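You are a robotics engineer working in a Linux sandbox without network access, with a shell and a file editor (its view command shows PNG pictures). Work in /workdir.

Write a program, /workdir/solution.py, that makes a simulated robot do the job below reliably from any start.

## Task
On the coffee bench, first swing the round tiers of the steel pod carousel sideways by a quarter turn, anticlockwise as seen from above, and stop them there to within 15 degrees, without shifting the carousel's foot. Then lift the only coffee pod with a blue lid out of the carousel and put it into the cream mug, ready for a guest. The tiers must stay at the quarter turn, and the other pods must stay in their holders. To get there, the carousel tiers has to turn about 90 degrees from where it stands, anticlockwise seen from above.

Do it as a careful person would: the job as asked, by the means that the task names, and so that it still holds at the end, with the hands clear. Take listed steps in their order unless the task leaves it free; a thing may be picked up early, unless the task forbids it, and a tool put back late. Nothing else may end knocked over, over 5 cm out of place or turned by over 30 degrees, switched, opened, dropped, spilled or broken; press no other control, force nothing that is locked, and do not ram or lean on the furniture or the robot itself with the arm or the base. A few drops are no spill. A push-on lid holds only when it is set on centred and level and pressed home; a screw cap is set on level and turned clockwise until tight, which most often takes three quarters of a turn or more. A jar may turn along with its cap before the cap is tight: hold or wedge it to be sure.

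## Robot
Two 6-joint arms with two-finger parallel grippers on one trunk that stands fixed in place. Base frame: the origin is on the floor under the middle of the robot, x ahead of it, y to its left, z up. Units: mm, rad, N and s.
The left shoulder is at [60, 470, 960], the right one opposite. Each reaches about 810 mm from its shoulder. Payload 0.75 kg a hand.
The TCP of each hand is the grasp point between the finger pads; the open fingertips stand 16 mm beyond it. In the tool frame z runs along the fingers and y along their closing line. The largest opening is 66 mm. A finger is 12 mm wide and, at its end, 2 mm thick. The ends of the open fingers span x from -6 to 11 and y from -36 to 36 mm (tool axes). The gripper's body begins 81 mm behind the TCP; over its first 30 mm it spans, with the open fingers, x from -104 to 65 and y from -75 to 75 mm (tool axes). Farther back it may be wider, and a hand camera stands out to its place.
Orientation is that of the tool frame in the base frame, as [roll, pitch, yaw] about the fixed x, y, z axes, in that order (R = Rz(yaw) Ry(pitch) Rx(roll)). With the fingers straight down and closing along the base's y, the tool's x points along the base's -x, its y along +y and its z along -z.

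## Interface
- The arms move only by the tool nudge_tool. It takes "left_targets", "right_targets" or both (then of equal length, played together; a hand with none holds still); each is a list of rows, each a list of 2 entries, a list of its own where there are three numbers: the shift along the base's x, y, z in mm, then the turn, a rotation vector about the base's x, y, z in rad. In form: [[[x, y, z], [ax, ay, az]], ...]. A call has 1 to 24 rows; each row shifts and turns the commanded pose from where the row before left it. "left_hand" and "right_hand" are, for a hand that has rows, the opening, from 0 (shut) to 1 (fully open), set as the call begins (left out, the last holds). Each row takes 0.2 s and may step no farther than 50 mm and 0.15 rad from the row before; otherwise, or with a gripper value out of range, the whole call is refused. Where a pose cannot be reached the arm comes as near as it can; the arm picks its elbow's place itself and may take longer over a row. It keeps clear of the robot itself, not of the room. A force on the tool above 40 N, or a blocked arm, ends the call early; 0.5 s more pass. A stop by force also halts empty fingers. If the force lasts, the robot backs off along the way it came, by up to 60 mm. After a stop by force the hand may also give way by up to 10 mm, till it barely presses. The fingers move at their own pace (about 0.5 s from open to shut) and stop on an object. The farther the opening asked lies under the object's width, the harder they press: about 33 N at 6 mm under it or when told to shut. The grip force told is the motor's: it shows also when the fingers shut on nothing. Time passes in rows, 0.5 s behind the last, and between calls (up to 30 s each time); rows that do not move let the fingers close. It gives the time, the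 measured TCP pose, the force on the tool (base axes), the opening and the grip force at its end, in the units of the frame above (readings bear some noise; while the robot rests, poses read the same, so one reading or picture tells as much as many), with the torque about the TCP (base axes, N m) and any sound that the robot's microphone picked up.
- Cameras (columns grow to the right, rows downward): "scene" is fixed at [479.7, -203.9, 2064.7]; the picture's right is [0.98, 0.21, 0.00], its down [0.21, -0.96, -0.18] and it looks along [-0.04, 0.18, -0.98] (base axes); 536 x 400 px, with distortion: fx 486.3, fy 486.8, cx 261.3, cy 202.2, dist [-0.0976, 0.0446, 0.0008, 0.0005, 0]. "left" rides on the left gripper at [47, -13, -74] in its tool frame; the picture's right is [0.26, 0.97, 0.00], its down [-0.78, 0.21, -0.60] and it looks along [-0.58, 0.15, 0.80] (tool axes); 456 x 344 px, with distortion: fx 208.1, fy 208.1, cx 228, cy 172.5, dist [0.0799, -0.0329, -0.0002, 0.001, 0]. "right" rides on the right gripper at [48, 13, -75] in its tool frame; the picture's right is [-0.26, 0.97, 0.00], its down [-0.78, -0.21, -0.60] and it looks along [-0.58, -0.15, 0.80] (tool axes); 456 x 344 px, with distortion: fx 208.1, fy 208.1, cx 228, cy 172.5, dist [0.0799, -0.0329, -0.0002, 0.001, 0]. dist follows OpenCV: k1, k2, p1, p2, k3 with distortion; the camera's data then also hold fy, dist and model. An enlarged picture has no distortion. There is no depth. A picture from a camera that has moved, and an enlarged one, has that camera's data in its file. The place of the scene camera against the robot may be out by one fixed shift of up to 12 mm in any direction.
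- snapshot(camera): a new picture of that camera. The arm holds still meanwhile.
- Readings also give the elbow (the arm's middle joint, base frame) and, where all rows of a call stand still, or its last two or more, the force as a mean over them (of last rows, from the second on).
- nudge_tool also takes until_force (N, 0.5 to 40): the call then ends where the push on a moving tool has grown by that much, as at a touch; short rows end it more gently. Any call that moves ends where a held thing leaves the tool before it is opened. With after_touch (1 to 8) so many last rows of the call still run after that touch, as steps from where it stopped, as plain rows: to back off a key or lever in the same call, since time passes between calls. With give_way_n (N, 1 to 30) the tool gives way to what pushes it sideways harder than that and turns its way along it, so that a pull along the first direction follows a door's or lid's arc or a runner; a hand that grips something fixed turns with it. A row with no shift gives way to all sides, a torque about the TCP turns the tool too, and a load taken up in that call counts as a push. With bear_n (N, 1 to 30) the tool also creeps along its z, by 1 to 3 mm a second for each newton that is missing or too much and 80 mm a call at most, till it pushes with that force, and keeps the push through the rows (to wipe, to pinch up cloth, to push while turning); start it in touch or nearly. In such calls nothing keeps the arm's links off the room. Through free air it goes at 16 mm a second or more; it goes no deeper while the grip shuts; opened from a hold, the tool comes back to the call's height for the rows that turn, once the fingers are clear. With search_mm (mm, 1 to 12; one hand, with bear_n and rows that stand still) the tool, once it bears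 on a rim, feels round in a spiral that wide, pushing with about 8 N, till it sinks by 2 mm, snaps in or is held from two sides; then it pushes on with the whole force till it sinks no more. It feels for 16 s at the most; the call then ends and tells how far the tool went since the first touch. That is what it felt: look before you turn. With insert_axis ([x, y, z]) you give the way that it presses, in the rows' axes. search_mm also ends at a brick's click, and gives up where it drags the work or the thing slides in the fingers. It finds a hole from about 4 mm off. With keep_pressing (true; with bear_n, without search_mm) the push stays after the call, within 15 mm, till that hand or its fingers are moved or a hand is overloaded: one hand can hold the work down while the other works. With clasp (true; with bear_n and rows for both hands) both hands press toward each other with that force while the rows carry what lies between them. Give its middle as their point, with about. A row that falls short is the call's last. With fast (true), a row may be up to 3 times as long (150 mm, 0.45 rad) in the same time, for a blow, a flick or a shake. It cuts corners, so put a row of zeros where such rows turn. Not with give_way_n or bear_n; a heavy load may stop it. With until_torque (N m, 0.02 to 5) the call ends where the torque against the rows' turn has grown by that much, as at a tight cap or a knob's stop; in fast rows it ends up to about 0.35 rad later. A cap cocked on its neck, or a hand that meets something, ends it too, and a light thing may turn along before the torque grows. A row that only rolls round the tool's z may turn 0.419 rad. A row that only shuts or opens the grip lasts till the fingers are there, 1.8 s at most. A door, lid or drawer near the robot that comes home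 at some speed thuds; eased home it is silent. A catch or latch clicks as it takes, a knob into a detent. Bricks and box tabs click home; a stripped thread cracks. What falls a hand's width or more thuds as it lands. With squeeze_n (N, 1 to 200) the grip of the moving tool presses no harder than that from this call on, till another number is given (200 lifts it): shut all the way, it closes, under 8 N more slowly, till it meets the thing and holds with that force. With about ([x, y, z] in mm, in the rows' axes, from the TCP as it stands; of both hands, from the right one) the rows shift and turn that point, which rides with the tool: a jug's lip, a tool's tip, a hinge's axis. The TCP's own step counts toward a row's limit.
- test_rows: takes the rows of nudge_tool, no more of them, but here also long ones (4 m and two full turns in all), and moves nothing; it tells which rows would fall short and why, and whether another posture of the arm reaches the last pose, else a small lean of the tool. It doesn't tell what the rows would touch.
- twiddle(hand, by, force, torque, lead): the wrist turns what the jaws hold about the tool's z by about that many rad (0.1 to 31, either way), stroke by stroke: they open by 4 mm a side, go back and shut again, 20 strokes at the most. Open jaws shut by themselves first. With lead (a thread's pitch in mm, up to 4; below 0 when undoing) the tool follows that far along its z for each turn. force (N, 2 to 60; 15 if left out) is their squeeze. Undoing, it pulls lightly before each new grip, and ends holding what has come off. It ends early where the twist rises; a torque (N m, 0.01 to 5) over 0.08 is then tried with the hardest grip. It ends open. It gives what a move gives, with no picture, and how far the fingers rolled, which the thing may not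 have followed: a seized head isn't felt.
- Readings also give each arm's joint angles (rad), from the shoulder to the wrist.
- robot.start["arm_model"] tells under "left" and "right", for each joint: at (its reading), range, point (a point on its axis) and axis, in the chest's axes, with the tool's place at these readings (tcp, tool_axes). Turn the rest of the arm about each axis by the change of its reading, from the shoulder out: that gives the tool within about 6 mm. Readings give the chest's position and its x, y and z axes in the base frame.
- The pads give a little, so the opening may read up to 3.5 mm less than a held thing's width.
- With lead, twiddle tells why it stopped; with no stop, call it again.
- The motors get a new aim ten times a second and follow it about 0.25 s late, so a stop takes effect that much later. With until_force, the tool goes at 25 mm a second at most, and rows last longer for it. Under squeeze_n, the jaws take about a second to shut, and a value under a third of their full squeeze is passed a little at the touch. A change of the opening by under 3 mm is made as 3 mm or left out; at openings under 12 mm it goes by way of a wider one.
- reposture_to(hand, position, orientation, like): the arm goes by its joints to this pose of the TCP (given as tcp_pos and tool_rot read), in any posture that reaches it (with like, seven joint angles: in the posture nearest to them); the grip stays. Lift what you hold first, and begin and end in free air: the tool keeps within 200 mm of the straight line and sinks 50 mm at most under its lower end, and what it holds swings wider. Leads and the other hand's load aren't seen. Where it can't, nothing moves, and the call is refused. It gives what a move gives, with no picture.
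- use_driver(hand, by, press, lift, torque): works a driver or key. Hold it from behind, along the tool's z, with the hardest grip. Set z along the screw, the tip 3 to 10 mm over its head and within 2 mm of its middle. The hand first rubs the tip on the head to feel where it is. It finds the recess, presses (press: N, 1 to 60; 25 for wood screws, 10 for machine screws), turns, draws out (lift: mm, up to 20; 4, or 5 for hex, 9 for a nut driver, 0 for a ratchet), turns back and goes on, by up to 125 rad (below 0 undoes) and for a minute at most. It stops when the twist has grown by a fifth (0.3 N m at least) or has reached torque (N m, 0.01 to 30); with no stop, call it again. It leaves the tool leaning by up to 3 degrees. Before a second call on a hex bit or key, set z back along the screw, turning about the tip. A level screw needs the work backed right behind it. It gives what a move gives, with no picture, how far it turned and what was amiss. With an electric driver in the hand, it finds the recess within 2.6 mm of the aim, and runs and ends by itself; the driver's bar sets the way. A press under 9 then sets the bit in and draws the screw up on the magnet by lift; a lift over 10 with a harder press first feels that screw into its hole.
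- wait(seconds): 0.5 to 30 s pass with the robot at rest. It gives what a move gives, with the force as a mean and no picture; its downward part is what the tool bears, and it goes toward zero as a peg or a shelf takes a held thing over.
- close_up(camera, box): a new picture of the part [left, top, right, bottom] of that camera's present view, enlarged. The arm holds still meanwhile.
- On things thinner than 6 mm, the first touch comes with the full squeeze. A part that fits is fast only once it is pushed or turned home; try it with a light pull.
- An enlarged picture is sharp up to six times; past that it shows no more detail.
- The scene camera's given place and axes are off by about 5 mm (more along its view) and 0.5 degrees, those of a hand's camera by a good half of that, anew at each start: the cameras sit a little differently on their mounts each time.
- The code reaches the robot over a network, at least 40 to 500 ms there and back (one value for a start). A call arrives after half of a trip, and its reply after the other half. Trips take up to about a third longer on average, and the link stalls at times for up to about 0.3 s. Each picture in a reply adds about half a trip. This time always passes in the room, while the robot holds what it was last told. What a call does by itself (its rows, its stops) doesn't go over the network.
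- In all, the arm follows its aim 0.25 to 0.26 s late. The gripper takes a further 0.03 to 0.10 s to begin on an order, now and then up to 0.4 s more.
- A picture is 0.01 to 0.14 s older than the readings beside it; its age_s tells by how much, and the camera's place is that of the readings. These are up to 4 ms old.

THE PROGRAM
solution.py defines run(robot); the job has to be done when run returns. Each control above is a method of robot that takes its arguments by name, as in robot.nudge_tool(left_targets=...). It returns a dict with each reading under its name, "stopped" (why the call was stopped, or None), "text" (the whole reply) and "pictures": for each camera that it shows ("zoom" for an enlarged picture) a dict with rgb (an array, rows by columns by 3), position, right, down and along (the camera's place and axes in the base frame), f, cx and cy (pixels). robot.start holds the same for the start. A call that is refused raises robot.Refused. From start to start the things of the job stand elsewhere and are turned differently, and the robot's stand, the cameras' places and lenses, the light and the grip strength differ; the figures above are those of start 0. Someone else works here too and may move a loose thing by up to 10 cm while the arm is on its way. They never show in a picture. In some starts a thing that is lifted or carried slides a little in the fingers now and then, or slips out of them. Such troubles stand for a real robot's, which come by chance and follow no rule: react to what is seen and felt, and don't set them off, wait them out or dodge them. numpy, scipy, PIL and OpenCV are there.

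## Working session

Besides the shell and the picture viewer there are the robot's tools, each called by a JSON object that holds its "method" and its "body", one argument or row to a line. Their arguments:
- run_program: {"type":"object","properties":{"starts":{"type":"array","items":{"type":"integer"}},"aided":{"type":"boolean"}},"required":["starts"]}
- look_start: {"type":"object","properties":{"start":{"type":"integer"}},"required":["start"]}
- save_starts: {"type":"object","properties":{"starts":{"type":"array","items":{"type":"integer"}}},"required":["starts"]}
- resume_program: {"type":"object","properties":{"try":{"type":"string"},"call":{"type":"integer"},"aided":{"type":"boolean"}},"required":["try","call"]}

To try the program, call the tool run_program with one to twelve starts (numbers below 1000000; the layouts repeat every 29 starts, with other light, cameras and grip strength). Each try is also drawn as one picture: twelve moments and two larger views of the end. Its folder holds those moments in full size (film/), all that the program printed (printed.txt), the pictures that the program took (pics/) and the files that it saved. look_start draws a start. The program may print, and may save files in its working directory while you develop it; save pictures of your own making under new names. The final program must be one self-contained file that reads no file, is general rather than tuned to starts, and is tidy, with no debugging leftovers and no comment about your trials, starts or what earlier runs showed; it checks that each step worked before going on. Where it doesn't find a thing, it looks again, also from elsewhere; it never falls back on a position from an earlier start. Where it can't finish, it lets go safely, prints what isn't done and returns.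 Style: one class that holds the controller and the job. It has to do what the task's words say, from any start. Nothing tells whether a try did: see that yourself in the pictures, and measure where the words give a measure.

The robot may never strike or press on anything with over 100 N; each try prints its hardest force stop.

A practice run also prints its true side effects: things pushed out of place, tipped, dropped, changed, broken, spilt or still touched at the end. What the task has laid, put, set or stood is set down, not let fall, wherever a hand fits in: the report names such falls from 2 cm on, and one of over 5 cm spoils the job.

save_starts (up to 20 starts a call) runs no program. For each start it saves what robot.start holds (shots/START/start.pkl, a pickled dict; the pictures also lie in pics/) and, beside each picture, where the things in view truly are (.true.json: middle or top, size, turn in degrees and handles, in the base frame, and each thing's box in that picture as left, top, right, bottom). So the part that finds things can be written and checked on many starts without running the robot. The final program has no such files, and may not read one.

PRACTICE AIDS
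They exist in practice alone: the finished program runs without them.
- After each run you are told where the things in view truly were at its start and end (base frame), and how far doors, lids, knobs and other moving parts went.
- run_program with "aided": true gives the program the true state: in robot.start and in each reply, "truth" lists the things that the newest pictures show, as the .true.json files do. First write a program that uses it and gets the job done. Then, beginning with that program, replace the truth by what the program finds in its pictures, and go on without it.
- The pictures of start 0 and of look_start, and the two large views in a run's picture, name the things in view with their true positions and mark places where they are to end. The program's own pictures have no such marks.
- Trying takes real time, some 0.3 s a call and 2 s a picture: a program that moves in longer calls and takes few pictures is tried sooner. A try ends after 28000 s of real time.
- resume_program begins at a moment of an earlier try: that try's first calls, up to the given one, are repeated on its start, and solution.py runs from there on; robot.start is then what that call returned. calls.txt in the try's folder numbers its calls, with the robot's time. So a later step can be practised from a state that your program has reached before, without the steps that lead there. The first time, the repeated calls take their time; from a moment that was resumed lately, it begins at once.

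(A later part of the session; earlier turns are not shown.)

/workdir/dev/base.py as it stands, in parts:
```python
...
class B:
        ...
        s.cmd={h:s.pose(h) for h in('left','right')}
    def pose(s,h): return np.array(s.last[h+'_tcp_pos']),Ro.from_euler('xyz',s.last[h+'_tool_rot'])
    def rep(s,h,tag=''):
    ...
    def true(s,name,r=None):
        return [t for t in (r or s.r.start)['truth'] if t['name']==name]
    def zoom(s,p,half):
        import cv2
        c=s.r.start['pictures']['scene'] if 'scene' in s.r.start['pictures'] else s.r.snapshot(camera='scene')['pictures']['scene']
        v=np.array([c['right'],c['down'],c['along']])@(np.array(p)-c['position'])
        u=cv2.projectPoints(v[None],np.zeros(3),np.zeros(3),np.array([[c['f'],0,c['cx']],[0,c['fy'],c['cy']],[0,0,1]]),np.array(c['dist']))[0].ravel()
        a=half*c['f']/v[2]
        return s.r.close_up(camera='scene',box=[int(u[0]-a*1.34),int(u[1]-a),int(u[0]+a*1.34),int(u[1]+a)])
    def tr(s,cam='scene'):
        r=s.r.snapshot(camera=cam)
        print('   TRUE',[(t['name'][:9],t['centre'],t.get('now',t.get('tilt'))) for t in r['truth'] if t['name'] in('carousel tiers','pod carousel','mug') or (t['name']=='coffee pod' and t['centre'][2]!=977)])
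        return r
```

View /workdir/pics/t.png

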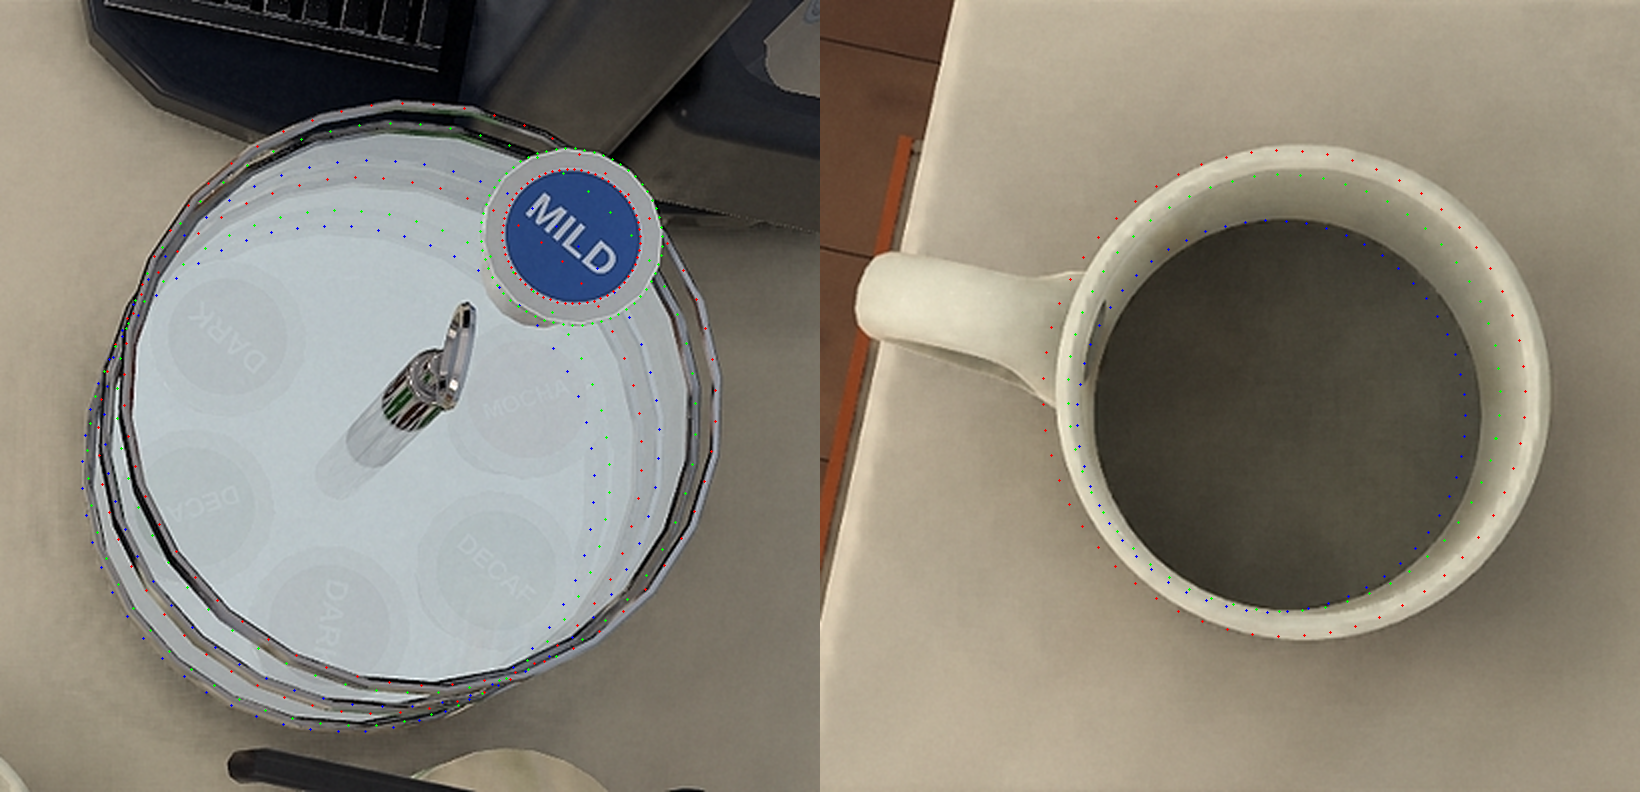

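```bash
cd /workdir; cat > dev/p0_head.py <<'E'
"""Turn the pod carousel by a quarter turn, then put the blue-lidded pod into the mug.

Lengths are in mm and angles in degrees, except joint angles and rotation vectors (rad).
"""
import cv2
import numpy as np
from scipy.optimize import least_squares
from scipy.spatial.transform import Rotation

UP = np.array([0.0, 0.0, 1.0])
JOINTS = [0, 1, 3, 4, 5, 6]

BENCH_Z = 930.0
TIER_Z = BENCH_Z + 157.0
TIER_PITCH = 66.0
RAIL_Z = TIER_Z + 20.0
RAIL_RADIUS = 83.0
POD_HEIGHT = 44.0
POD_RADIUS = 25.0
LABEL_RADIUS = 18.7
MUG_RIM_Z = BENCH_Z + 95.0
MUG_FLOOR_Z = BENCH_Z + 8.0
MUG_OUTER = 39.0
MUG_INNER = 34.5


class PodJob:
    """The controller and the job."""

    class Trouble(Exception):
        """A step did not work out."""

E
cat > dev/p2_geom.py <<'E'
    # ------------------------------------------------------------------ picture geometry

    @staticmethod
    def lens(cam):
        matrix = np.array([[cam["f"], 0, cam["cx"]], [0, cam.get("fy", cam["f"]), cam["cy"]], [0, 0, 1.0]])
        axes = np.array([cam["right"], cam["down"], cam["along"]], float)
        return matrix, np.array(cam.get("dist", np.zeros(5)), float), axes

    def project(self, cam, points):
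        matrix, (k1, k2, p1, p2, k3), axes = self.lens(cam)
        local = (np.asarray(points, float) - cam["position"]) @ axes.T
        depth = np.maximum(local[..., 2], 1.0)
        x, y = local[..., 0] / depth, local[..., 1] / depth
        r2 = np.minimum(x * x + y * y, 2.5)
        gain = 1 + r2 * (k1 + r2 * (k2 + r2 * k3))
        u = x * gain + 2 * p1 * x * y + p2 * (r2 + 2 * x * x)
        v = y * gain + p1 * (r2 + 2 * y * y) + 2 * p2 * x * y
        return np.stack([u * matrix[0, 0] + matrix[0, 2], v * matrix[1, 1] + matrix[1, 2]], -1)

    def rays(self, cam, pixels):
        matrix, dist, axes = self.lens(cam)
        flat = cv2.undistortPoints(np.asarray(pixels, float).reshape(-1, 1, 2), matrix, dist)[:, 0]
        return np.c_[flat, np.ones(len(flat))] @ axes

    def on_plane(self, cam, pixels, z):
        rays = self.rays(cam, pixels)
        return cam["position"] + rays * ((z - cam["position"][2]) / rays[:, 2:])

    @staticmethod
    def sample(image, pixels):
        """Image values at a 2D array of pixels; NaN outside the picture."""
        return cv2.remap(image, pixels.astype(np.float32), None, cv2.INTER_LINEAR,
                         borderMode=cv2.BORDER_CONSTANT, borderValue=[np.nan] * 4)

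    @staticmethod
    def level(angle):
        """Level unit vectors at these angles from the base's x."""
        angle = np.radians(angle)
        return np.stack([np.cos(angle), np.sin(angle), np.zeros_like(angle)], -1)

    @staticmethod
    def bearing(vector):
        return np.degrees(np.arctan2(vector[1], vector[0]))

    @staticmethod
    def unit(vector):
        return vector / np.maximum(np.linalg.norm(vector, axis=-1, keepdims=True), 1e-9)

    def ring(self, radius, z, brighter, count=48):
        """Outline of a level circle: per sample its place, tangent and brighter side (0: either)."""
        angles = np.arange(count) * 360.0 / count
        out = self.level(angles)
        return np.stack([radius * out + z * UP, self.level(angles + 90), brighter * out], 1)

    def line(self, start, end, brighter, count=16):
        start, end = np.array(start, float), np.array(end, float)
        return np.array([[start + (end - start) * t, self.unit(end - start), brighter]
                         for t in (np.arange(count) + 0.5) / count])

    def edge_scores(self, cam, outline, places, blur, contrast):
        """How clearly each sample of the outline lies on an edge, for each place of the outline."""
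        image = cv2.GaussianBlur(cam["rgb"].astype(np.float32), (0, 0), 0.6 * blur)
        points = outline[:, 0] + places.mean(0)
        base = self.project(cam, points)
        across = self.unit(self.project(cam, points + 0.1 * outline[:, 1]) - base)[:, ::-1] * [1, -1]
        side = np.sign(((self.project(cam, points + 0.1 * outline[:, 2]) - base) * across).sum(1))
        pixels = self.project(cam, places[:, None] + outline[:, 0])
        step = self.sample(image, pixels + blur * across) - self.sample(image, pixels - blur * across)
        step = np.where(side != 0, side * step.mean(2), np.sqrt((step ** 2).mean(2)))
        return np.nan_to_num(step / (np.abs(step) + contrast))

    def match(self, cam, outline, place, span, axes=None, contrast=20.0):
        """Shift an outline, coarse to fine, onto the picture's edges. Gives its place and score."""
        view = place - cam["position"]
        if axes is None:
            side = self.unit(np.cross(view, cam["down"]))
            axes = [side, self.unit(np.cross(view, side)), 1.5 * self.unit(view)]
        ticks = np.meshgrid(*[np.arange(-4, 5)] * len(axes))
        grid = np.stack(ticks, -1).reshape(-1, len(axes)) @ np.array(axes, float)
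        scale = cam["f"] / (view @ cam["along"])
        step = span / 4
        while True:
            places = place + grid * step
            scores = self.edge_scores(cam, outline, places, max(0.8 * step * scale, 1.5), contrast).mean(1)
            place = places[scores.argmax()]
            if step < 0.2:
                return place, scores.max()
            step /= 2

E
cat > dev/util.py <<'E'
import json,pickle,glob,numpy as np,cv2
np.set_printoptions(precision=2,suppress=True,linewidth=200)
def build():
    return ''.join(open(f).read() for f in sorted(glob.glob('/workdir/dev/p[0-9]_*.py')))
G={};exec(build(),G);globals().update({k:v for k,v in G.items() if not k.startswith('__')})
J=PodJob.__new__(PodJob)
def load(f):
    f=f.replace('.png','')
    c={k:(np.array(v) if isinstance(v,list) else v) for k,v in json.load(open(f+'.json')).items()};c['rgb']=cv2.imread(f+'.png')[:,:,::-1].copy();return c
def start(s): return pickle.load(open(f'/workdir/shots/{s}/start.pkl','rb'))
def truth(s):
    T={}
    for t in json.load(open(f'/workdir/shots/{s}/pics/000_scene.true.json'))['things']: T.setdefault(t['name'],t)
    m=T['mug'];mug=np.array(m['centre'])-19*J.level(m['yaw']);mug[2]=1025
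    return np.array(T['carousel tiers']['pivot']),np.array(T['coffee pod']['centre'])+[0,0,22],mug
def draw(c,P,im=None,col=(0,0,255),sc=1):
    if im is None: im=cv2.resize(c['rgb'][:,:,::-1],None,fx=sc,fy=sc,interpolation=cv2.INTER_CUBIC)
    for u in J.project(c,P): cv2.circle(im,(int(round((u[0]+.5)*sc-.5)),int(round((u[1]+.5)*sc-.5))),1,col,-1)
    return im
def tile(ims,n,out='/workdir/pics/t.png'):
    H=max(i.shape[0] for i in ims);W=max(i.shape[1] for i in ims)
    o=np.zeros(((len(ims)+n-1)//n*H,n*W,3),np.uint8)
    for k,i in enumerate(ims):o[k//n*H:k//n*H+i.shape[0],k%n*W:k%n*W+i.shape[1]]=i
    cv2.imwrite(out,o)
E
cat > /tmp/v.py <<'E'
import sys;sys.path.insert(0,'dev');from util import *
for s in range(20):
    cam=start(s)['pictures']['scene'];C,P,M=truth(s)
    xs,ys=np.meshgrid(np.arange(250,800,4.),np.arange(-420,420,4.))
    places=np.c_[xs.ravel(),ys.ravel(),np.full(xs.size,MUG_RIM_Z)]
    o=np.vstack([J.ring(MUG_INNER,0,1,24),J.ring(MUG_OUTER,0,-1,24)])
    sc=J.edge_scores(cam,o,places,1.0,20).mean(1)
    res=[]
    for k in range(3):
        i=sc.argmax();res.append(((places[i]-M)[:2].round(),round(float(sc[i]),2)));sc[np.linalg.norm(places-places[i],axis=1)<40]=-1
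    rgb=cam['rgb'].astype(np.float32);b=rgb[...,2]-rgb[...,0]
    mask=((b>40)&(b>.3*rgb[...,2])).astype(np.uint8)
    mask=cv2.morphologyEx(mask,cv2.MORPH_CLOSE,np.ones((7,7)))
    L=[]
    for c in cv2.findContours(mask,cv2.RETR_EXTERNAL,cv2.CHAIN_APPROX_NONE)[0]:
        p=J.on_plane(cam,cv2.convexHull(c)[:,0],1131)[:,:2].astype(np.float32)
        ce,r=cv2.minEnclosingCircle(p)
        if r>8:L.append(((ce-P[:2]).round(),round(r,1),round(cv2.contourArea(p)/np.pi/r/r,2)))
    print(s,*res,'|',*L)
E
python3 /tmp/v.py | sed 's/array//g; s/\.,/,/g; s/\.]/]/g; s/[()]//g; s/  */ /g'
```

```text
0 [-15, -10], 0.45 [145, 10], 0.16 [ 5, 466], 0.16 | [ 348, -294], 66.7, 0.29 [-12, -11], 18.4, 0.93
1 [ 4, -3], 0.53 [-20, 357], 0.18 [112, 253], 0.17 | [ 2, -2], 18.4, 0.95
2 [16, -9], 0.38 [152, 23], 0.27 [ 84, 287], 0.21 | [ 13, -10], 18.3, 0.94
3 [7, 3], 0.35 [163, 39], 0.23 [135, 255], 0.19 | [6, 1], 18.0, 0.91
4 [-12, -11], 0.53 [160, 73], 0.26 [ 92, 333], 0.23 | [-11, -11], 18.5, 0.93
5 [-5, 0], 0.4 [171, 80], 0.33 [ 91, 360], 0.21 | [-7, 2], 18.5, 0.94
6 [ 9, -1], 0.42 [165, 15], 0.22 [189, 239], 0.19 | [-273, -157], 10.1, 0.09 [ 9, -2], 18.0, 0.91
7 [-3, 9], 0.38 [157, 37], 0.22 [ 89, 301], 0.2 | [-2, 6], 18.2, 0.95
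8 [2, 2], 0.36 [194, 110], 0.19 [178, 286], 0.17 | [ 355, -438], 19.7, 0.17 [ 1, -2], 17.9, 0.91
9 [ 6, -8], 0.39 [ 98, 316], 0.21 [166, 48], 0.19 | [ 4, -10], 18.5, 0.94
10 [-4, 2], 0.25 [140, 58], 0.22 [-152, 162], 0.22 | [-283, -460], 13.8, 0.44 [-3, 0], 16.8, 0.88
11 [ 1, 15], 0.33 [153, 239], 0.2 [117, 311], 0.15 | [-4, 13], 17.4, 0.93
12 [-3, -2], 0.48 [161, 214], 0.19 [165, 22], 0.17 | [-4, 0], 18.4, 0.91
13 [-9, -4], 0.59 [159, 12], 0.22 [235, 536], 0.18 | [-9, -4], 18.2, 0.94
14 [-1, 3], 0.38 [163, 19], 0.21 [231, 327], 0.16 | [-1, 6], 18.2, 0.94
15 [11, -4], 0.34 [187, 60], 0.26 [119, 428], 0.2 | [-266, -456], 16.6, 0.4 [-363, -211], 27.6, 0.17 [13, -4], 18.8, 0.92
16 [2, 8], 0.27 [178, 16], 0.21 [238, 128], 0.17 | [-0, 9], 18.1, 0.92
17 [ -2, -11], 0.51 [194, 85], 0.24 [166, 253], 0.17 | [ 277, -568], 28.8, 0.19 [ -6, -12], 18.1, 0.92
18 [-2, -3], 0.38 [138, 29], 0.23 [198, 333], 0.19 | [-0, -5], 18.4, 0.93
19 [7, 8], 0.44 [179, 76], 0.25 [111, 336], 0.2 | [5, 5], 18.3, 0.93
```

```bash
cd /workdir; cat > /tmp/v.py <<'E'
import sys;sys.path.insert(0,'dev');from util import *
from scipy.optimize import minimize
def tool(d,h):
    c=dict(d['pictures'][h]);R=Rotation.from_euler('xyz',d[h+'_tool_rot']).inv()
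    c['position']=R.apply(c['position']-d[h+'_tcp_pos'])
    for k in('right','down','along'):c[k]=R.apply(c[k])
    return c
cams=[tool(start(s),h) for s in range(20) for h in('left','right')]
def model(m):
    x0,x1,t,bu,bo,bt,bi=m;o=[]
    for g in(-1,1):
        o+=[J.line([x0,g*(33+t),0],[x0+30*bu,g*(33+t+30*bo),-30],[1,0,0]),J.line([x1,g*33,0],[x1-45*bt,g*(33+45*bi),-45],[0,-g,0]),J.line([x0,g*33,0],[x1,g*33,0],[0,-g,0],8)]
    return np.vstack(o)
m=np.array([8,-3,1,.35,.5,.35,.085]);T=np.array([0,0,16.])
for it in range(4):
    r=[J.match(c,model(m),T,8) for c in cams];P=np.array([a for a,b in r]);S=np.array([b for a,b in r])
    f=lambda m:-np.mean([J.edge_scores(c,model(m),p[None],1.5,60).mean() for c,p in zip(cams,P)])
    m=minimize(f,m,method='Nelder-Mead',options=dict(maxfev=250,initial_simplex=np.vstack([m,m+np.diag([1,1,1,.04,.04,.04,.04])]))).x
    print(m,P[::2].mean(0),P[1::2].mean(0),P.std(0),S.mean(),S.min())
print(np.c_[P,S][::2].T)
tile([draw(c,model(m)[:,0]+p,sc=2)[160:500,180:740] for c,p in list(zip(cams,P))[:9]],3)
E
python3 /tmp/v.py
```

```text
[ 8.33 -2.54  3.09  0.18  0.5   0.36  0.1 ] [ 0.38  0.37 13.87] [ 0.32 -0.44 14.33] [3.09 1.85 3.09] 0.5391775584789575 0.39497991893037926
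[ 8.25 -1.86  2.96  0.18  0.51  0.36  0.1 ] [-0.02  0.63 15.14] [ 0.07 -0.59 16.02] [2.77 2.33 4.28] 0.7245927121533308 0.3539025169971291
[ 8.23 -1.57  2.89  0.18  0.51  0.36  0.1 ] [-0.22  0.67 15.99] [-0.09 -0.61 16.64] [2.76 2.34 4.14] 0.7334670116766381 0.3618877795557311
[ 8.16 -1.49  2.88  0.18  0.51  0.36  0.1 ] [ 0.01  0.32 15.57] [-0.19 -0.64 17.02] [2.89 2.06 3.67] 0.7380020352909881 0.46293044001904277
[[-5.39  3.    1.05 -1.24 -2.08 -6.54  2.56  4.18 -0.75 -0.21  1.44 -1.21  3.83  0.49 -5.47  2.32 -1.39  1.26 -0.89  5.23]
 [ 2.83  0.37  2.05  0.72 -3.45 -0.18 -1.08 -0.86  1.23  0.3   0.68  0.6   2.59  2.72 -1.89  3.27 -0.03 -4.67  0.76  0.44]
 [22.82 15.84 14.34 16.94 16.47 21.77 16.45 13.22 15.02 22.7  11.75 17.62 13.6  13.54 18.51 15.52 10.36  5.15 15.84 14.03]
 [ 0.73  0.83  0.67  0.73  0.63  0.69  0.86  0.51  0.7   0.7   0.7   0.51  0.68  0.72  0.84  0.72  0.83  0.48  0.59  0.46]]
```

View /workdir/pics/t.png

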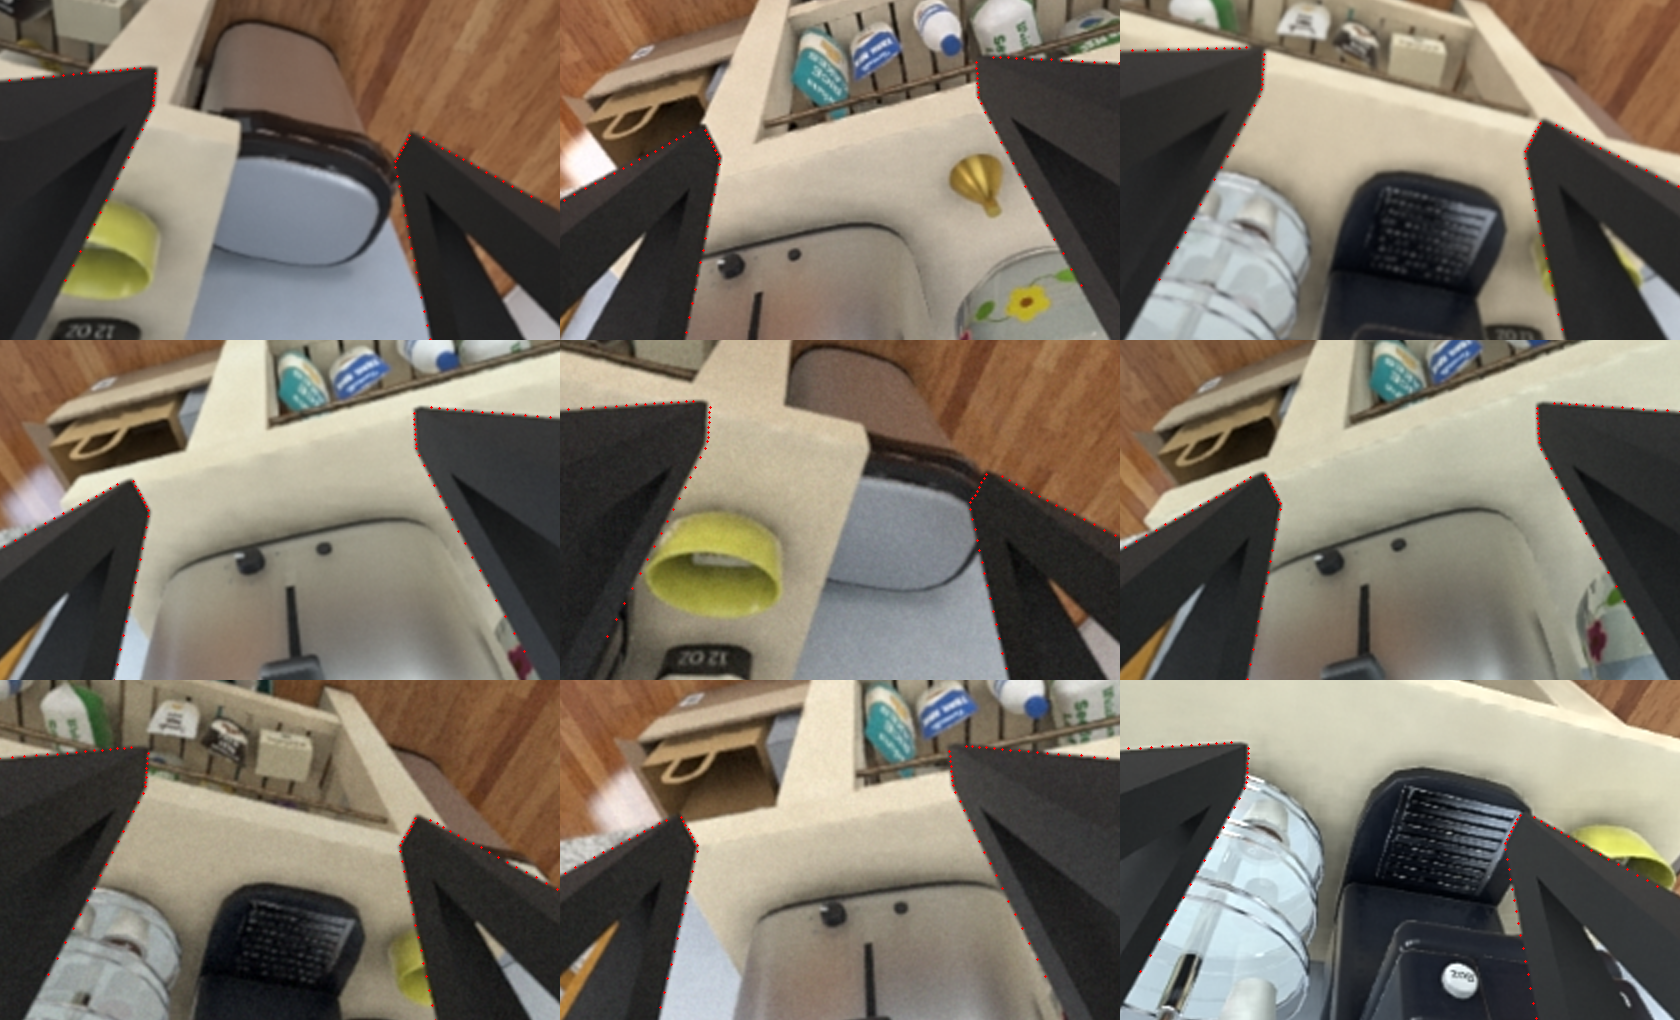

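```bash
cd /workdir; python3 - <<'E'
s=open('dev/p0_head.py').read()
s=s.replace('''MUG_INNER = 34.5
''','''MUG_INNER = 34.5

FULL_OPENING = 66.0
FINGERTIP = np.array([0.0, 0.0, 16.0])
FINGER_BELLY = np.array([13.5, 0.0, -14.0])
PINCH = np.array([0.0, 0.0, 2.0])
WRIST = np.array([0.0, 0.0, -200.0])
EASY_REACH = 580.0
''')
s+='''    def __init__(self, robot):
        self.robot = robot
        self.reading = robot.start
        self.scene = robot.start["pictures"].get("scene") or self.look()
        self.chest = np.array(robot.start["chest position"], float)
        self.models = robot.start["arm_model"]
        self.arm = "left"
        self.lead = {arm: np.zeros(6) for arm in self.models}
        self.lean = {arm: Rotation.identity() for arm in self.models}
        self.offset = {arm: np.zeros(3) for arm in self.models}
        self.mount = {}
        self.aim = {}

'''
open('dev/p0_head.py','w').write(s)
E
cat > dev/p1_motion.py <<'E'
    # ------------------------------------------------------------------ arm control

    def read(self, name):
        return np.array(self.reading[f"{self.arm}_{name}"], float)

    def pose(self):
        """Place and attitude of the tool, the attitude corrected by what its camera showed."""
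        return self.read("tcp_pos"), self.lean[self.arm] * Rotation.from_euler("xyz", self.read("tool_rot"))

    @staticmethod
    def attitude(heading, tilt):
        """Fingers raised from straight down by tilt, toward heading; they close along a level line."""
        return Rotation.from_euler("yz", [180 - tilt, heading], degrees=True)

    def shoulder(self, arm=None):
        return self.chest + self.models[arm or self.arm]["point"][1]

    def stretch(self, place, attitude, arm=None):
        return np.linalg.norm(place + attitude.apply(WRIST) - self.shoulder(arm))

    def forward(self, joints):
        """Tool pose and Jacobian at these joint angles."""
        model = self.models[self.arm]
        axes = self.unit(np.array(model["axis"])[JOINTS])
        points = np.array(model["point"])[JOINTS] + self.chest
        swings = Rotation.from_rotvec(axes * (joints - np.array(model["at"])[JOINTS])[:, None]).as_matrix()
        turn, shift = np.eye(3), np.zeros(3)
        for i, swing in enumerate(swings):
            moved = turn @ (points[i] - swing @ points[i])
            axes[i], points[i] = turn @ axes[i], turn @ points[i] + shift
            turn, shift = turn @ swing, shift + moved
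        place = turn @ (self.chest + model["tcp"]) + shift
        attitude = self.lean[self.arm] * Rotation.from_matrix(turn @ np.array(model["tool_axes"]).T)
        return place, attitude, np.vstack([np.cross(axes, place - points).T, 200 * axes.T])

    def inverse(self, place, attitude, joints):
        limits = np.array(self.models[self.arm]["range"])[JOINTS] + [0.03, -0.03]
        limits[2, 0] = 0.35
        for _ in range(60):
            at, turned, jacobian = self.forward(joints)
            error = np.r_[place - at, 200 * (attitude * turned.inv()).as_rotvec()]
            if np.abs(error).max() < 0.02:
                break
            step = np.linalg.solve(jacobian.T @ jacobian + 25 * np.eye(6), jacobian.T @ error)
            joints = np.clip(joints + np.clip(step, -0.3, 0.3), *limits.T)
        if np.abs(error).max() > 3:
            raise self.Trouble(f"the {self.arm} arm cannot reach {np.round(place)}")
        return joints

    def follow(self, poses, **options):
        """Go through the poses, one a row. Each joint is commanded ahead by the play of its friction."""
        joints = anchor = self.inverse(*self.aim[self.arm], self.read("joint angles")[JOINTS])
        lead = wanted = self.lead[self.arm]
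        before = self.forward(joints + lead)
        rows = []
        for place, attitude in poses:
            joints = self.inverse(place, attitude, joints)
            reach = np.linalg.norm((place - self.shoulder())[:2])
            play = np.array([0.0015, 2.9e-5 * reach, 0.006, 0.001, 0.002, 0.001])
            moving = np.abs(joints - anchor) > 0.002
            wanted = np.where(moving, np.sign(joints - anchor) * play, wanted)
            anchor = np.where(moving, joints, anchor)
            lead = wanted
            after = self.forward(joints + lead)
            rows.append([(after[0] - before[0]).tolist(), (after[1] * before[1].inv()).as_rotvec().tolist()])
            before = after
        self.lead[self.arm], self.aim[self.arm] = lead, poses[-1]
        for first in range(0, len(rows), 24):
            self.reading = self.robot.nudge_tool(**{f"{self.arm}_targets": rows[first:first + 24]}, **options)
            if self.reading["stopped"] or "out of reach" in self.reading["text"]:
                self.aim[self.arm] = self.pose()
                return False
        return True

    def glide(self, place, attitude=None, speed=100.0, **options):
        """Move the aim along a straight line; speed in mm/s."""
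        start, turned = self.aim[self.arm]
        swing = np.zeros(3) if attitude is None else (attitude * turned.inv()).as_rotvec()
        length = max(np.linalg.norm(place - start), 250 * np.linalg.norm(swing))
        count = max(1, int(np.ceil(length / (0.2 * speed))))
        return self.follow([(start + (place - start) * t, Rotation.from_rotvec(swing * t) * turned)
                            for t in np.arange(1, count + 1) / count], **options)

    def move(self, place, attitude=None, speed=100.0, within=8.0):
        """Move through free air, and correct until the readings agree."""
        attitude = self.aim[self.arm][1] if attitude is None else attitude
        for _ in range(6):
            self.aim[self.arm] = self.pose()
            self.glide(place, attitude, speed)
            speed = min(speed, 15.0)
            if np.linalg.norm(self.pose()[0] - place) <= within:
                return
        if np.linalg.norm(self.pose()[0] - place) > within + 8:
            raise self.Trouble(f"the {self.arm} hand did not get to {np.round(place)}")

    def set_opening(self, width, squeeze=200):
        self.follow([self.aim[self.arm]], squeeze_n=squeeze,
                    **{f"{self.arm}_hand": float(np.clip(width / FULL_OPENING, 0, 1))})

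E
cat > dev/p3_see.py <<'E'
    # ------------------------------------------------------------------ seeing things

    def look(self):
        self.scene = self.robot.snapshot(camera="scene")["pictures"]["scene"]
        return self.scene

    def enlarge(self, name, cam, place, radius):
        """A close-up that holds a ball of this radius round the place."""
        size = np.array(cam["rgb"].shape[1::-1], float)
        reach = radius * cam["f"] / ((place - cam["position"]) @ cam["along"])
        half = size / 2 * np.clip(2 * reach / size[1], 1 / 6, 0.95)
        middle = np.clip(self.project(cam, place), half, size - half)
        box = [int(round(edge)) for edge in np.r_[middle - half, middle + half]]
        return self.robot.close_up(camera=name, box=box)["pictures"]["zoom"]

    @staticmethod
    def moved_camera(cam, turn, shift):
        moved = {key: turn.apply(cam[key]) for key in ("position", "right", "down", "along")}
        return {**cam, **moved, "position": moved["position"] + shift}

    def in_tool(self, cam):
        back = Rotation.from_euler("xyz", self.read("tool_rot")).inv()
        return self.moved_camera(cam, back, -back.apply(self.read("tcp_pos")))

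    def finger_outline(self):
        half = FULL_OPENING / 2
        return np.vstack([edge for s in (-1, 1) for edge in (
            self.line([8.2, s * (half + 2.9), 0], [13.6, s * (half + 18.2), -30], [1, 0, 0]),
            self.line([-1.5, s * half, 0], [-17.7, s * (half + 4.5), -45], [0, -s, 0]),
            self.line([8.2, s * half, 0], [-1.5, s * half, 0], [0, -s, 0], 8))])

    def calibrate_mount(self):
        """Work out from the open fingers' outline where the hand camera really sits on the tool."""
        cam = self.in_tool(self.robot.snapshot(camera=self.arm)["pictures"][self.arm])
        near = self.in_tool(self.enlarge(self.arm, cam, np.zeros(3), 45))
        tips, score = self.match(near, self.finger_outline(), FINGERTIP, 9, contrast=60)
        self.mount[self.arm] = {**cam, "position": cam["position"] + FINGERTIP - tips}
        return tips, score

    def hand_view(self, place, radius):
        at, attitude = self.pose()
        cam = self.moved_camera(self.mount[self.arm], attitude, at)
        near = self.enlarge(self.arm, cam, place, radius)
        return {**near, **{key: cam[key] for key in ("position", "right", "down", "along")}}

    def find_label(self, cam, z):
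        """Middle of the round blue label if one lies level at this height, else None."""
        rgb = cv2.GaussianBlur(cam["rgb"].astype(np.float32), (0, 0), 0.8)
        blue = rgb[..., 2] - rgb[..., 0]
        gap = 2 * int(4 * cam["f"] / (cam["position"][2] - z)) + 5
        mask = cv2.morphologyEx(((blue > 35) & (blue > 0.28 * rgb[..., 2])).astype(np.uint8),
                                cv2.MORPH_CLOSE, np.ones((gap, gap)))
        best, least = None, 0.4
        for contour in cv2.findContours(mask, cv2.RETR_EXTERNAL, cv2.CHAIN_APPROX_NONE)[0]:
            hull = self.on_plane(cam, cv2.convexHull(contour), z)[:, :2].astype(np.float32)
            middle, radius = cv2.minEnclosingCircle(hull)
            misfit = abs(radius / LABEL_RADIUS - 1) + 1 - cv2.contourArea(hull) / (np.pi * radius ** 2)
            if misfit < least:
                best, least = np.r_[middle, z], misfit
        return best

    def tier_outline(self):
        return np.vstack([self.ring(RAIL_RADIUS - 2, RAIL_Z - TIER_Z, 0), self.ring(RAIL_RADIUS + 1.5, RAIL_Z - TIER_Z, 0),
                          self.ring(RAIL_RADIUS - 2.5, 0, -1)])

    def find_carousel(self):
        """Middle of the top tier and of the blue lid on it, as the scene camera has them."""
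        lid = self.find_label(self.look(), TIER_Z + POD_HEIGHT)
        flat = np.eye(3)[:2]
        hub = self.match(self.scene, self.ring(RAIL_RADIUS - 4, 10, -1), lid - POD_HEIGHT * UP, 64, flat)[0]
        near = self.enlarge("scene", self.scene, hub, 125)
        hub, score = self.match(near, self.tier_outline(), hub, 12, flat)
        return hub, self.find_label(near, lid[2]), score

    def find_mug(self):
        cam = self.look()
        outline = np.vstack([self.ring(MUG_INNER, 0, 1, 24), self.ring(MUG_OUTER, 0, -1, 24)])
        xs, ys = np.meshgrid(np.arange(250, 800, 4.0), np.arange(-420, 420, 4.0))
        places = np.c_[xs.ravel(), ys.ravel(), np.full(xs.size, MUG_RIM_Z)]
        scores = self.edge_scores(cam, outline, places, 1.0, 20).mean(1)
        place = places[scores.argmax()]
        return self.match(self.enlarge("scene", cam, place, 80), outline, place, 6, np.eye(3)[:2])

    def sight_label(self, cam, guess):
        """Middle and facing direction of the blue label in a hand camera's close-up, or None."""
        rgb = cv2.GaussianBlur(cam["rgb"].astype(np.float32), (0, 0), 1.2)
        blue = rgb[..., 2] - rgb[..., 0]
        rows, columns = np.indices(blue.shape)
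        u, v = self.project(cam, guess)
        reach = 45 * cam["f"] / ((guess - cam["position"]) @ cam["along"])
        around = np.hypot(columns - u, rows - v) < reach
        high, low = np.percentile(blue[around], [99, 30])
        mask = around & (blue > (high + low) / 2)
        hull = np.zeros(blue.shape, np.uint8)
        cv2.fillConvexPoly(hull, cv2.convexHull(cv2.findNonZero(mask.astype(np.uint8))), 1)
        border = cv2.findContours(hull, cv2.RETR_EXTERNAL, cv2.CHAIN_APPROX_NONE)[0][0][:, 0].astype(float)
        rays = [self.rays(cam, border + step) for step in ([0, 0], [0.1, 0], [0, 0.1])]

        def misfit(x):
            normal, to_middle = np.r_[x[3:], 1], x[:3] - cam["position"]
            radii = [np.linalg.norm(r * ((to_middle @ normal) / (r @ normal))[:, None] - to_middle, axis=1)
                     for r in rays]
            return 0.1 * (radii[0] - LABEL_RADIUS) / np.hypot(radii[1] - radii[0], radii[2] - radii[0])

        (_, _), radius = cv2.minEnclosingCircle(border.astype(np.float32))
        first = cam["position"] + rays[0].mean(0) * LABEL_RADIUS * cam["f"] / radius
        fit = least_squares(misfit, np.r_[first, 0, 0], loss="soft_l1", x_scale=[1, 1, 1, 0.01, 0.01])
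        return fit.x[:3], self.unit(np.r_[fit.x[3:], 1]), np.abs(fit.fun).mean(), high, low

E
cat > dev/p4_job.py <<'E'
    # ------------------------------------------------------------------ the job

    def stroke_pose(self, hub, angle, height, arm=None):
        touch = hub + RAIL_RADIUS * self.level(angle) + (RAIL_Z + 2 - TIER_Z + height) * UP
        heading = np.clip(self.bearing(touch - self.shoulder(arm)), -20, 40)
        attitude = self.attitude(heading, 75)
        return touch - attitude.apply(FINGER_BELLY), attitude

    def use(self, arm):
        self.arm = arm
        self.aim[arm] = self.pose()

    def work(self):
        hub, lid, _ = self.find_carousel()
        mug, _ = self.find_mug()
        self.use("left")
        self.move(hub + [-230, 30, 100], self.attitude(-20, 45))
        self.calibrate_mount()
        self.sight_label(self.hand_view(lid, 50), lid)
        self.move(hub + [-120, 10, 110], self.attitude(-15, 55))
        self.calibrate_mount()
        self.hand_view(hub, 120)
        seen, up = self.sight_label(self.hand_view(lid, 50), lid)[:2]
        fix = Rotation.from_rotvec(np.cross(up, UP))
        self.lean[self.arm] = fix * self.lean[self.arm]
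        at = self.pose()[0]
        self.offset[self.arm] = at + fix.apply(seen - at) - lid
        self.note('offset', self.offset[self.arm])
        zero = self.bearing(lid - hub)
        for _ in range(3):
            left = 92 - (self.bearing(lid - hub) - zero)
            if left < 4:
                break
            centre = hub + self.offset[self.arm]
            first = max(175, self.bearing(lid - hub) + 70)
            self.set_opening(0)
            self.move(*self.stroke_pose(centre, first, 45))
            self.move(*self.stroke_pose(centre, first, 15), speed=30, within=3)
            height = 15
            z0 = self.pose()[0][2] - self.aim[self.arm][0][2]
            while height > -25:
                height -= 3
                self.glide(*self.stroke_pose(centre, first, height), speed=15)
                if self.pose()[0][2] - self.aim[self.arm][0][2] - z0 > 6:
                    break
            sweep = min(left + 2, 50)
            self.follow([self.stroke_pose(centre, first + a, height) for a in np.linspace(0, sweep, int(sweep / 2.2) + 2)[1:]])
            self.glide(*self.stroke_pose(centre, first + sweep, 45), speed=40)
            hub, lid, _ = self.find_carousel()
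        pod = lid + self.offset[self.arm]
        self.move(pod + [-90, -20, 50], self.attitude(0, 50))
        self.set_opening(66)
        for d, t in (([-70, 0, 50], 50), ([-30, 0, 40], 55), ([-20, 0, 35], 60)):
            self.move(pod + d, self.attitude(0, t), speed=50)
            seen, up = self.sight_label(self.hand_view(pod - 10 * UP, 50), pod)[:2]
        pod = seen
        attitude = self.attitude(0, 60)
        self.move(pod - attitude.apply(PINCH), attitude, speed=25, within=1.5)
        self.hand_view(pod - 10 * UP, 50)
        self.set_opening(0, 10)
        self.set_opening(0, 10)
        self.hand_view(pod - 10 * UP, 50)
        self.move(self.pose()[0] + 40 * UP, speed=40)
        self.hand_view(pod + 30 * UP, 50)
        self.move(self.pose()[0] + [-90, -40, 0])
        mug, _ = self.find_mug()
        goal = mug + self.offset[self.arm]
        attitude = self.attitude(self.bearing(goal - self.shoulder()), 60)
        self.move(goal + 65 * UP - attitude.apply(PINCH), attitude, within=2)
        self.hand_view(goal + 25 * UP, 70)
        self.find_label(self.enlarge("scene", self.scene, mug, 80), MUG_RIM_Z + 65)
        self.move(goal + 15 * UP - attitude.apply(PINCH), attitude, speed=25, within=2)
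        self.hand_view(goal, 60)
        self.enlarge("scene", self.scene, mug, 80)
        self.set_opening(60)
        self.move(goal + 75 * UP - attitude.apply(PINCH), attitude, speed=40)
        self.enlarge("scene", self.scene, mug, 80)


def run(robot):
    PodJob(robot).work()
E
cat > dev/tail.py <<'E'


import pickle, traceback
np.set_printoptions(precision=1, suppress=True, linewidth=250)
LOG = open('log.txt', 'w')
def fmt(x):
    if isinstance(x, dict): return 'cam' if 'rgb' in x else '{' + ' '.join(f'{k}:{fmt(v)}' for k, v in x.items()) + '}'
    if isinstance(x, Rotation):
        z = x.apply([0, 0, 1.]); y = x.apply([0, 1., 0])
        return 'h%.0f/t%.0f/r%.0f' % (np.degrees(np.arctan2(-y[0], y[1])), np.degrees(np.arccos(-z[2])), np.degrees(np.arcsin(y[2])))
    if isinstance(x, np.ndarray) and x.ndim == 1 and len(x) < 8: return '[' + ' '.join(('%.3f' if np.abs(x).max() <= 1.001 else '%.1f') % v for v in x) + ']'
    if isinstance(x, np.ndarray) and x.ndim: return 'arr'
    if isinstance(x, (tuple, list)): return '(' + ' '.join(fmt(v) for v in x) + ')'
    if isinstance(x, (float, np.floating, np.ndarray)): return '%.2f' % x
    return str(x)
def note(*a): print(*[fmt(x) for x in a], file=LOG, flush=True)
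class Spy:
    def __init__(s, r): s._r = r; s.start = r.start; s.Refused = r.Refused; s.n = 0; s.T = {}; s.see(r.start)
    def see(s, r):
        for t in r.get('truth', []):
            n = t['name']
            if n in ('carousel tiers', 'pod carousel', 'mug') or (n == 'coffee pod' and abs(t['centre'][2] - 977) > 2):
                v = (t['centre'], t.get('now', t.get('tilt')))
                if n == 'mug': v = (np.round(np.array(t['centre']) - 19 * PodJob.level(t['yaw'])).tolist(), t['tilt'])
                if s.T.get(n) != v: s.T[n] = v; note('      TRUE', n, str(v))
    def __getattr__(s, k):
        def f(**a):
            r = getattr(s._r, k)(**a); s.n += 1
            if k == 'nudge_tool':
                h = 'left' if 'left_targets' in a else 'right'; j = s.job
                extra = [l for l in r['text'].split('\n') if not l.startswith(('left_', 'right_', 'time', 'chest', 'left joints', 'right joints'))]
                note(f'  #{s.n} t{r["time"]:.0f}', h[0], len(a[h + '_targets']), np.array(r[h + '_tcp_pos']), 'e', r[h + '_tcp_pos'] - j.aim[h][0] + 1e-3, j.aim[h][1], 'F%.0f' % np.linalg.norm(r[h + '_wrist_force']), 'w%.1f/%.0f' % (r[h + '_grip_width'], r[h + '_gripper_force']), r['stopped'] or '', *extra)
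            s.see(r)
            return r
        return f
def wrap(name):
    f = getattr(PodJob, name)
    def g(self, *a, **k):
        r = f(self, *a, **k)
        if name in ('hand_view', 'enlarge', 'look'):
            if name != 'enlarge' or a[0] == 'scene':
                pickle.dump(dict(cam=r, args=a[-2:], pose=self.pose(), T=dict(self.robot.T), arm=self.arm, width=self.read('grip_width')), open(f'{name}_{self.robot.n:03d}.pkl', 'wb'))
        else: note(f'#{self.robot.n}', name, '->', r)
        return r
    setattr(PodJob, name, g)
for n in list(vars(PodJob)):
    if n.startswith(('find_', 'sight_', 'calibrate', 'plan_', 'hand_view', 'enlarge', 'look', 'measure')): wrap(n)
PodJob.note = staticmethod(note)
def run(robot):
    spy = Spy(robot); spy.job = job = PodJob(spy)
    try: job.work()
    except Exception:
        note(traceback.format_exc()); raise
E
cat > dev/mk.sh <<'E'
cd /workdir; cat dev/p[0-9]_*.py > solution.py; [ "$1" = final ] || cat dev/tail.py $1 >> solution.py; python3 -m py_compile solution.py
E
sh dev/mk.sh
```

```text
(no output)
```

{"method": "run_program", "body": {
  "starts": [1],
  "aided": true
}}

```text
start 1: the program ran to its end; ended at 96 s after 76 calls; force stops 0; side effects: none; picture: runs/008_start1/film.png
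truly, at the start (base frame, mm): carousel tiers middle [570.0, 115.0, 1019.0], turned to 0.0 degrees (shut 0.0, open 360.0); coffee pod middle [600.0, 161.0, 1109.0], turned -30.0 degrees; mug middle [435.0, -20.0, 977.0], turned -171.0 degrees; large cup button middle [463.0, 270.0, 1158.0], slid to -0.0 (shut 0.0, open 3.0); small cup button middle [463.0, 360.0, 1158.0], slid to -0.0 (shut 0.0, open 3.0); toaster cancel button middle [460.0, -465.0, 968.0], slid to -0.0 (shut 0.0, open 2.0); toaster browning dial middle [457.0, -525.0, 968.0], turned to 100.0 degrees (shut 0.0, open 250.0); brewer lid middle [519.0, 315.0, 1205.0], turned to -0.0 degrees (shut 0.0, open 80.0); toaster lever middle [565.0, -495.0, 1053.0], slid to -0.0 (shut 0.0, open 76.0); brass weight middle [450.0, -290.0, 955.0], turned -90.0 degrees; toaster middle [582.0, -495.0, 1025.0], turned -90.0 degrees; coffee pod middle [522.0, 142.0, 977.0], turned 150.0 degrees; coffee pod middle [522.0, 87.0, 977.0], turned -150.0 degrees; pod coffee brewer middle [590.0, 315.0, 1076.0], turned -90.0 degrees; syrup pump middle [604.0, -15.0, 1276.0], slid to -0.0 (shut 0.0, open 20.0); coffee pod middle [570.0, 60.0, 977.0], turned -90.0 degrees
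truly, at the end (base frame, mm): carousel tiers middle [577.0, 115.0, 1019.0], turned to 99.3 degrees (shut 0.0, open 360.0); coffee pod middle [456.0, -21.0, 959.0], turned 2.0 degrees; mug middle [435.0, -20.0, 977.0], turned -171.0 degrees; syrup bottle middle [620.0, -15.0, 1077.0], turned -90.0 degrees; coffee pod middle [554.0, 65.0, 977.0], turned -114.0 degrees; coffee pod middle [609.0, 71.0, 977.0], turned -54.0 degrees; syrup pump middle [604.0, -15.0, 1276.0], slid to -0.0 (shut 0.0, open 20.0); coffee pod middle [545.0, 160.0, 977.0], turned 125.0 degrees; pod carousel middle [577.0, 115.0, 1037.0], turned -93.0 degrees; toaster cancel button middle [460.0, -465.0, 968.0], slid to -0.0 (shut 0.0, open 2.0); coffee pod middle [632.0, 121.0, 977.0], turned 6.0 degrees; toaster browning dial middle [457.0, -525.0, 968.0], turned to 100.0 degrees (shut 0.0, open 250.0); coffee pod middle [600.0, 165.0, 977.0], turned 66.0 degrees; toaster lever middle [565.0, -495.0, 1053.0], slid to -0.0 (shut 0.0, open 76.0); painted glass bowl middle [620.0, -240.0, 993.0], turned -90.0 degrees; brass weight middle [450.0, -290.0, 955.0], turned -90.0 degrees
truly, parts that move: carousel tiers turns from 0 (shut) to 360 (open) degrees: 0 at the start, 0 to 99.5 on the way, 99.3 at the end; large cup button slides from 0 (shut) to 3 (open) mm: -0 at the start, -0 to -0 on the way, -0 at the end; small cup button slides from 0 (shut) to 3 (open) mm: -0 at the start, -0 to -0 on the way, -0 at the end; toaster cancel button slides from 0 (shut) to 2 (open) mm: -0 at the start, -0 to -0 on the way, -0 at the end; toaster browning dial turns from 0 (shut) to 250 (open) degrees: 100 at the start, 100 to 100 on the way, 100 at the end; brewer lid turns from 0 (shut) to 80 (open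) degrees: -0 at the start, -0 to -0 on the way, -0 at the end; toaster lever slides from 0 (shut) to 76 (open) mm: -0 at the start, -0 to -0 on the way, -0 at the end; syrup pump slides from 0 (shut) to 20 (open) mm: -0 at the start, -0 to -0 on the way, -0 at the end
```

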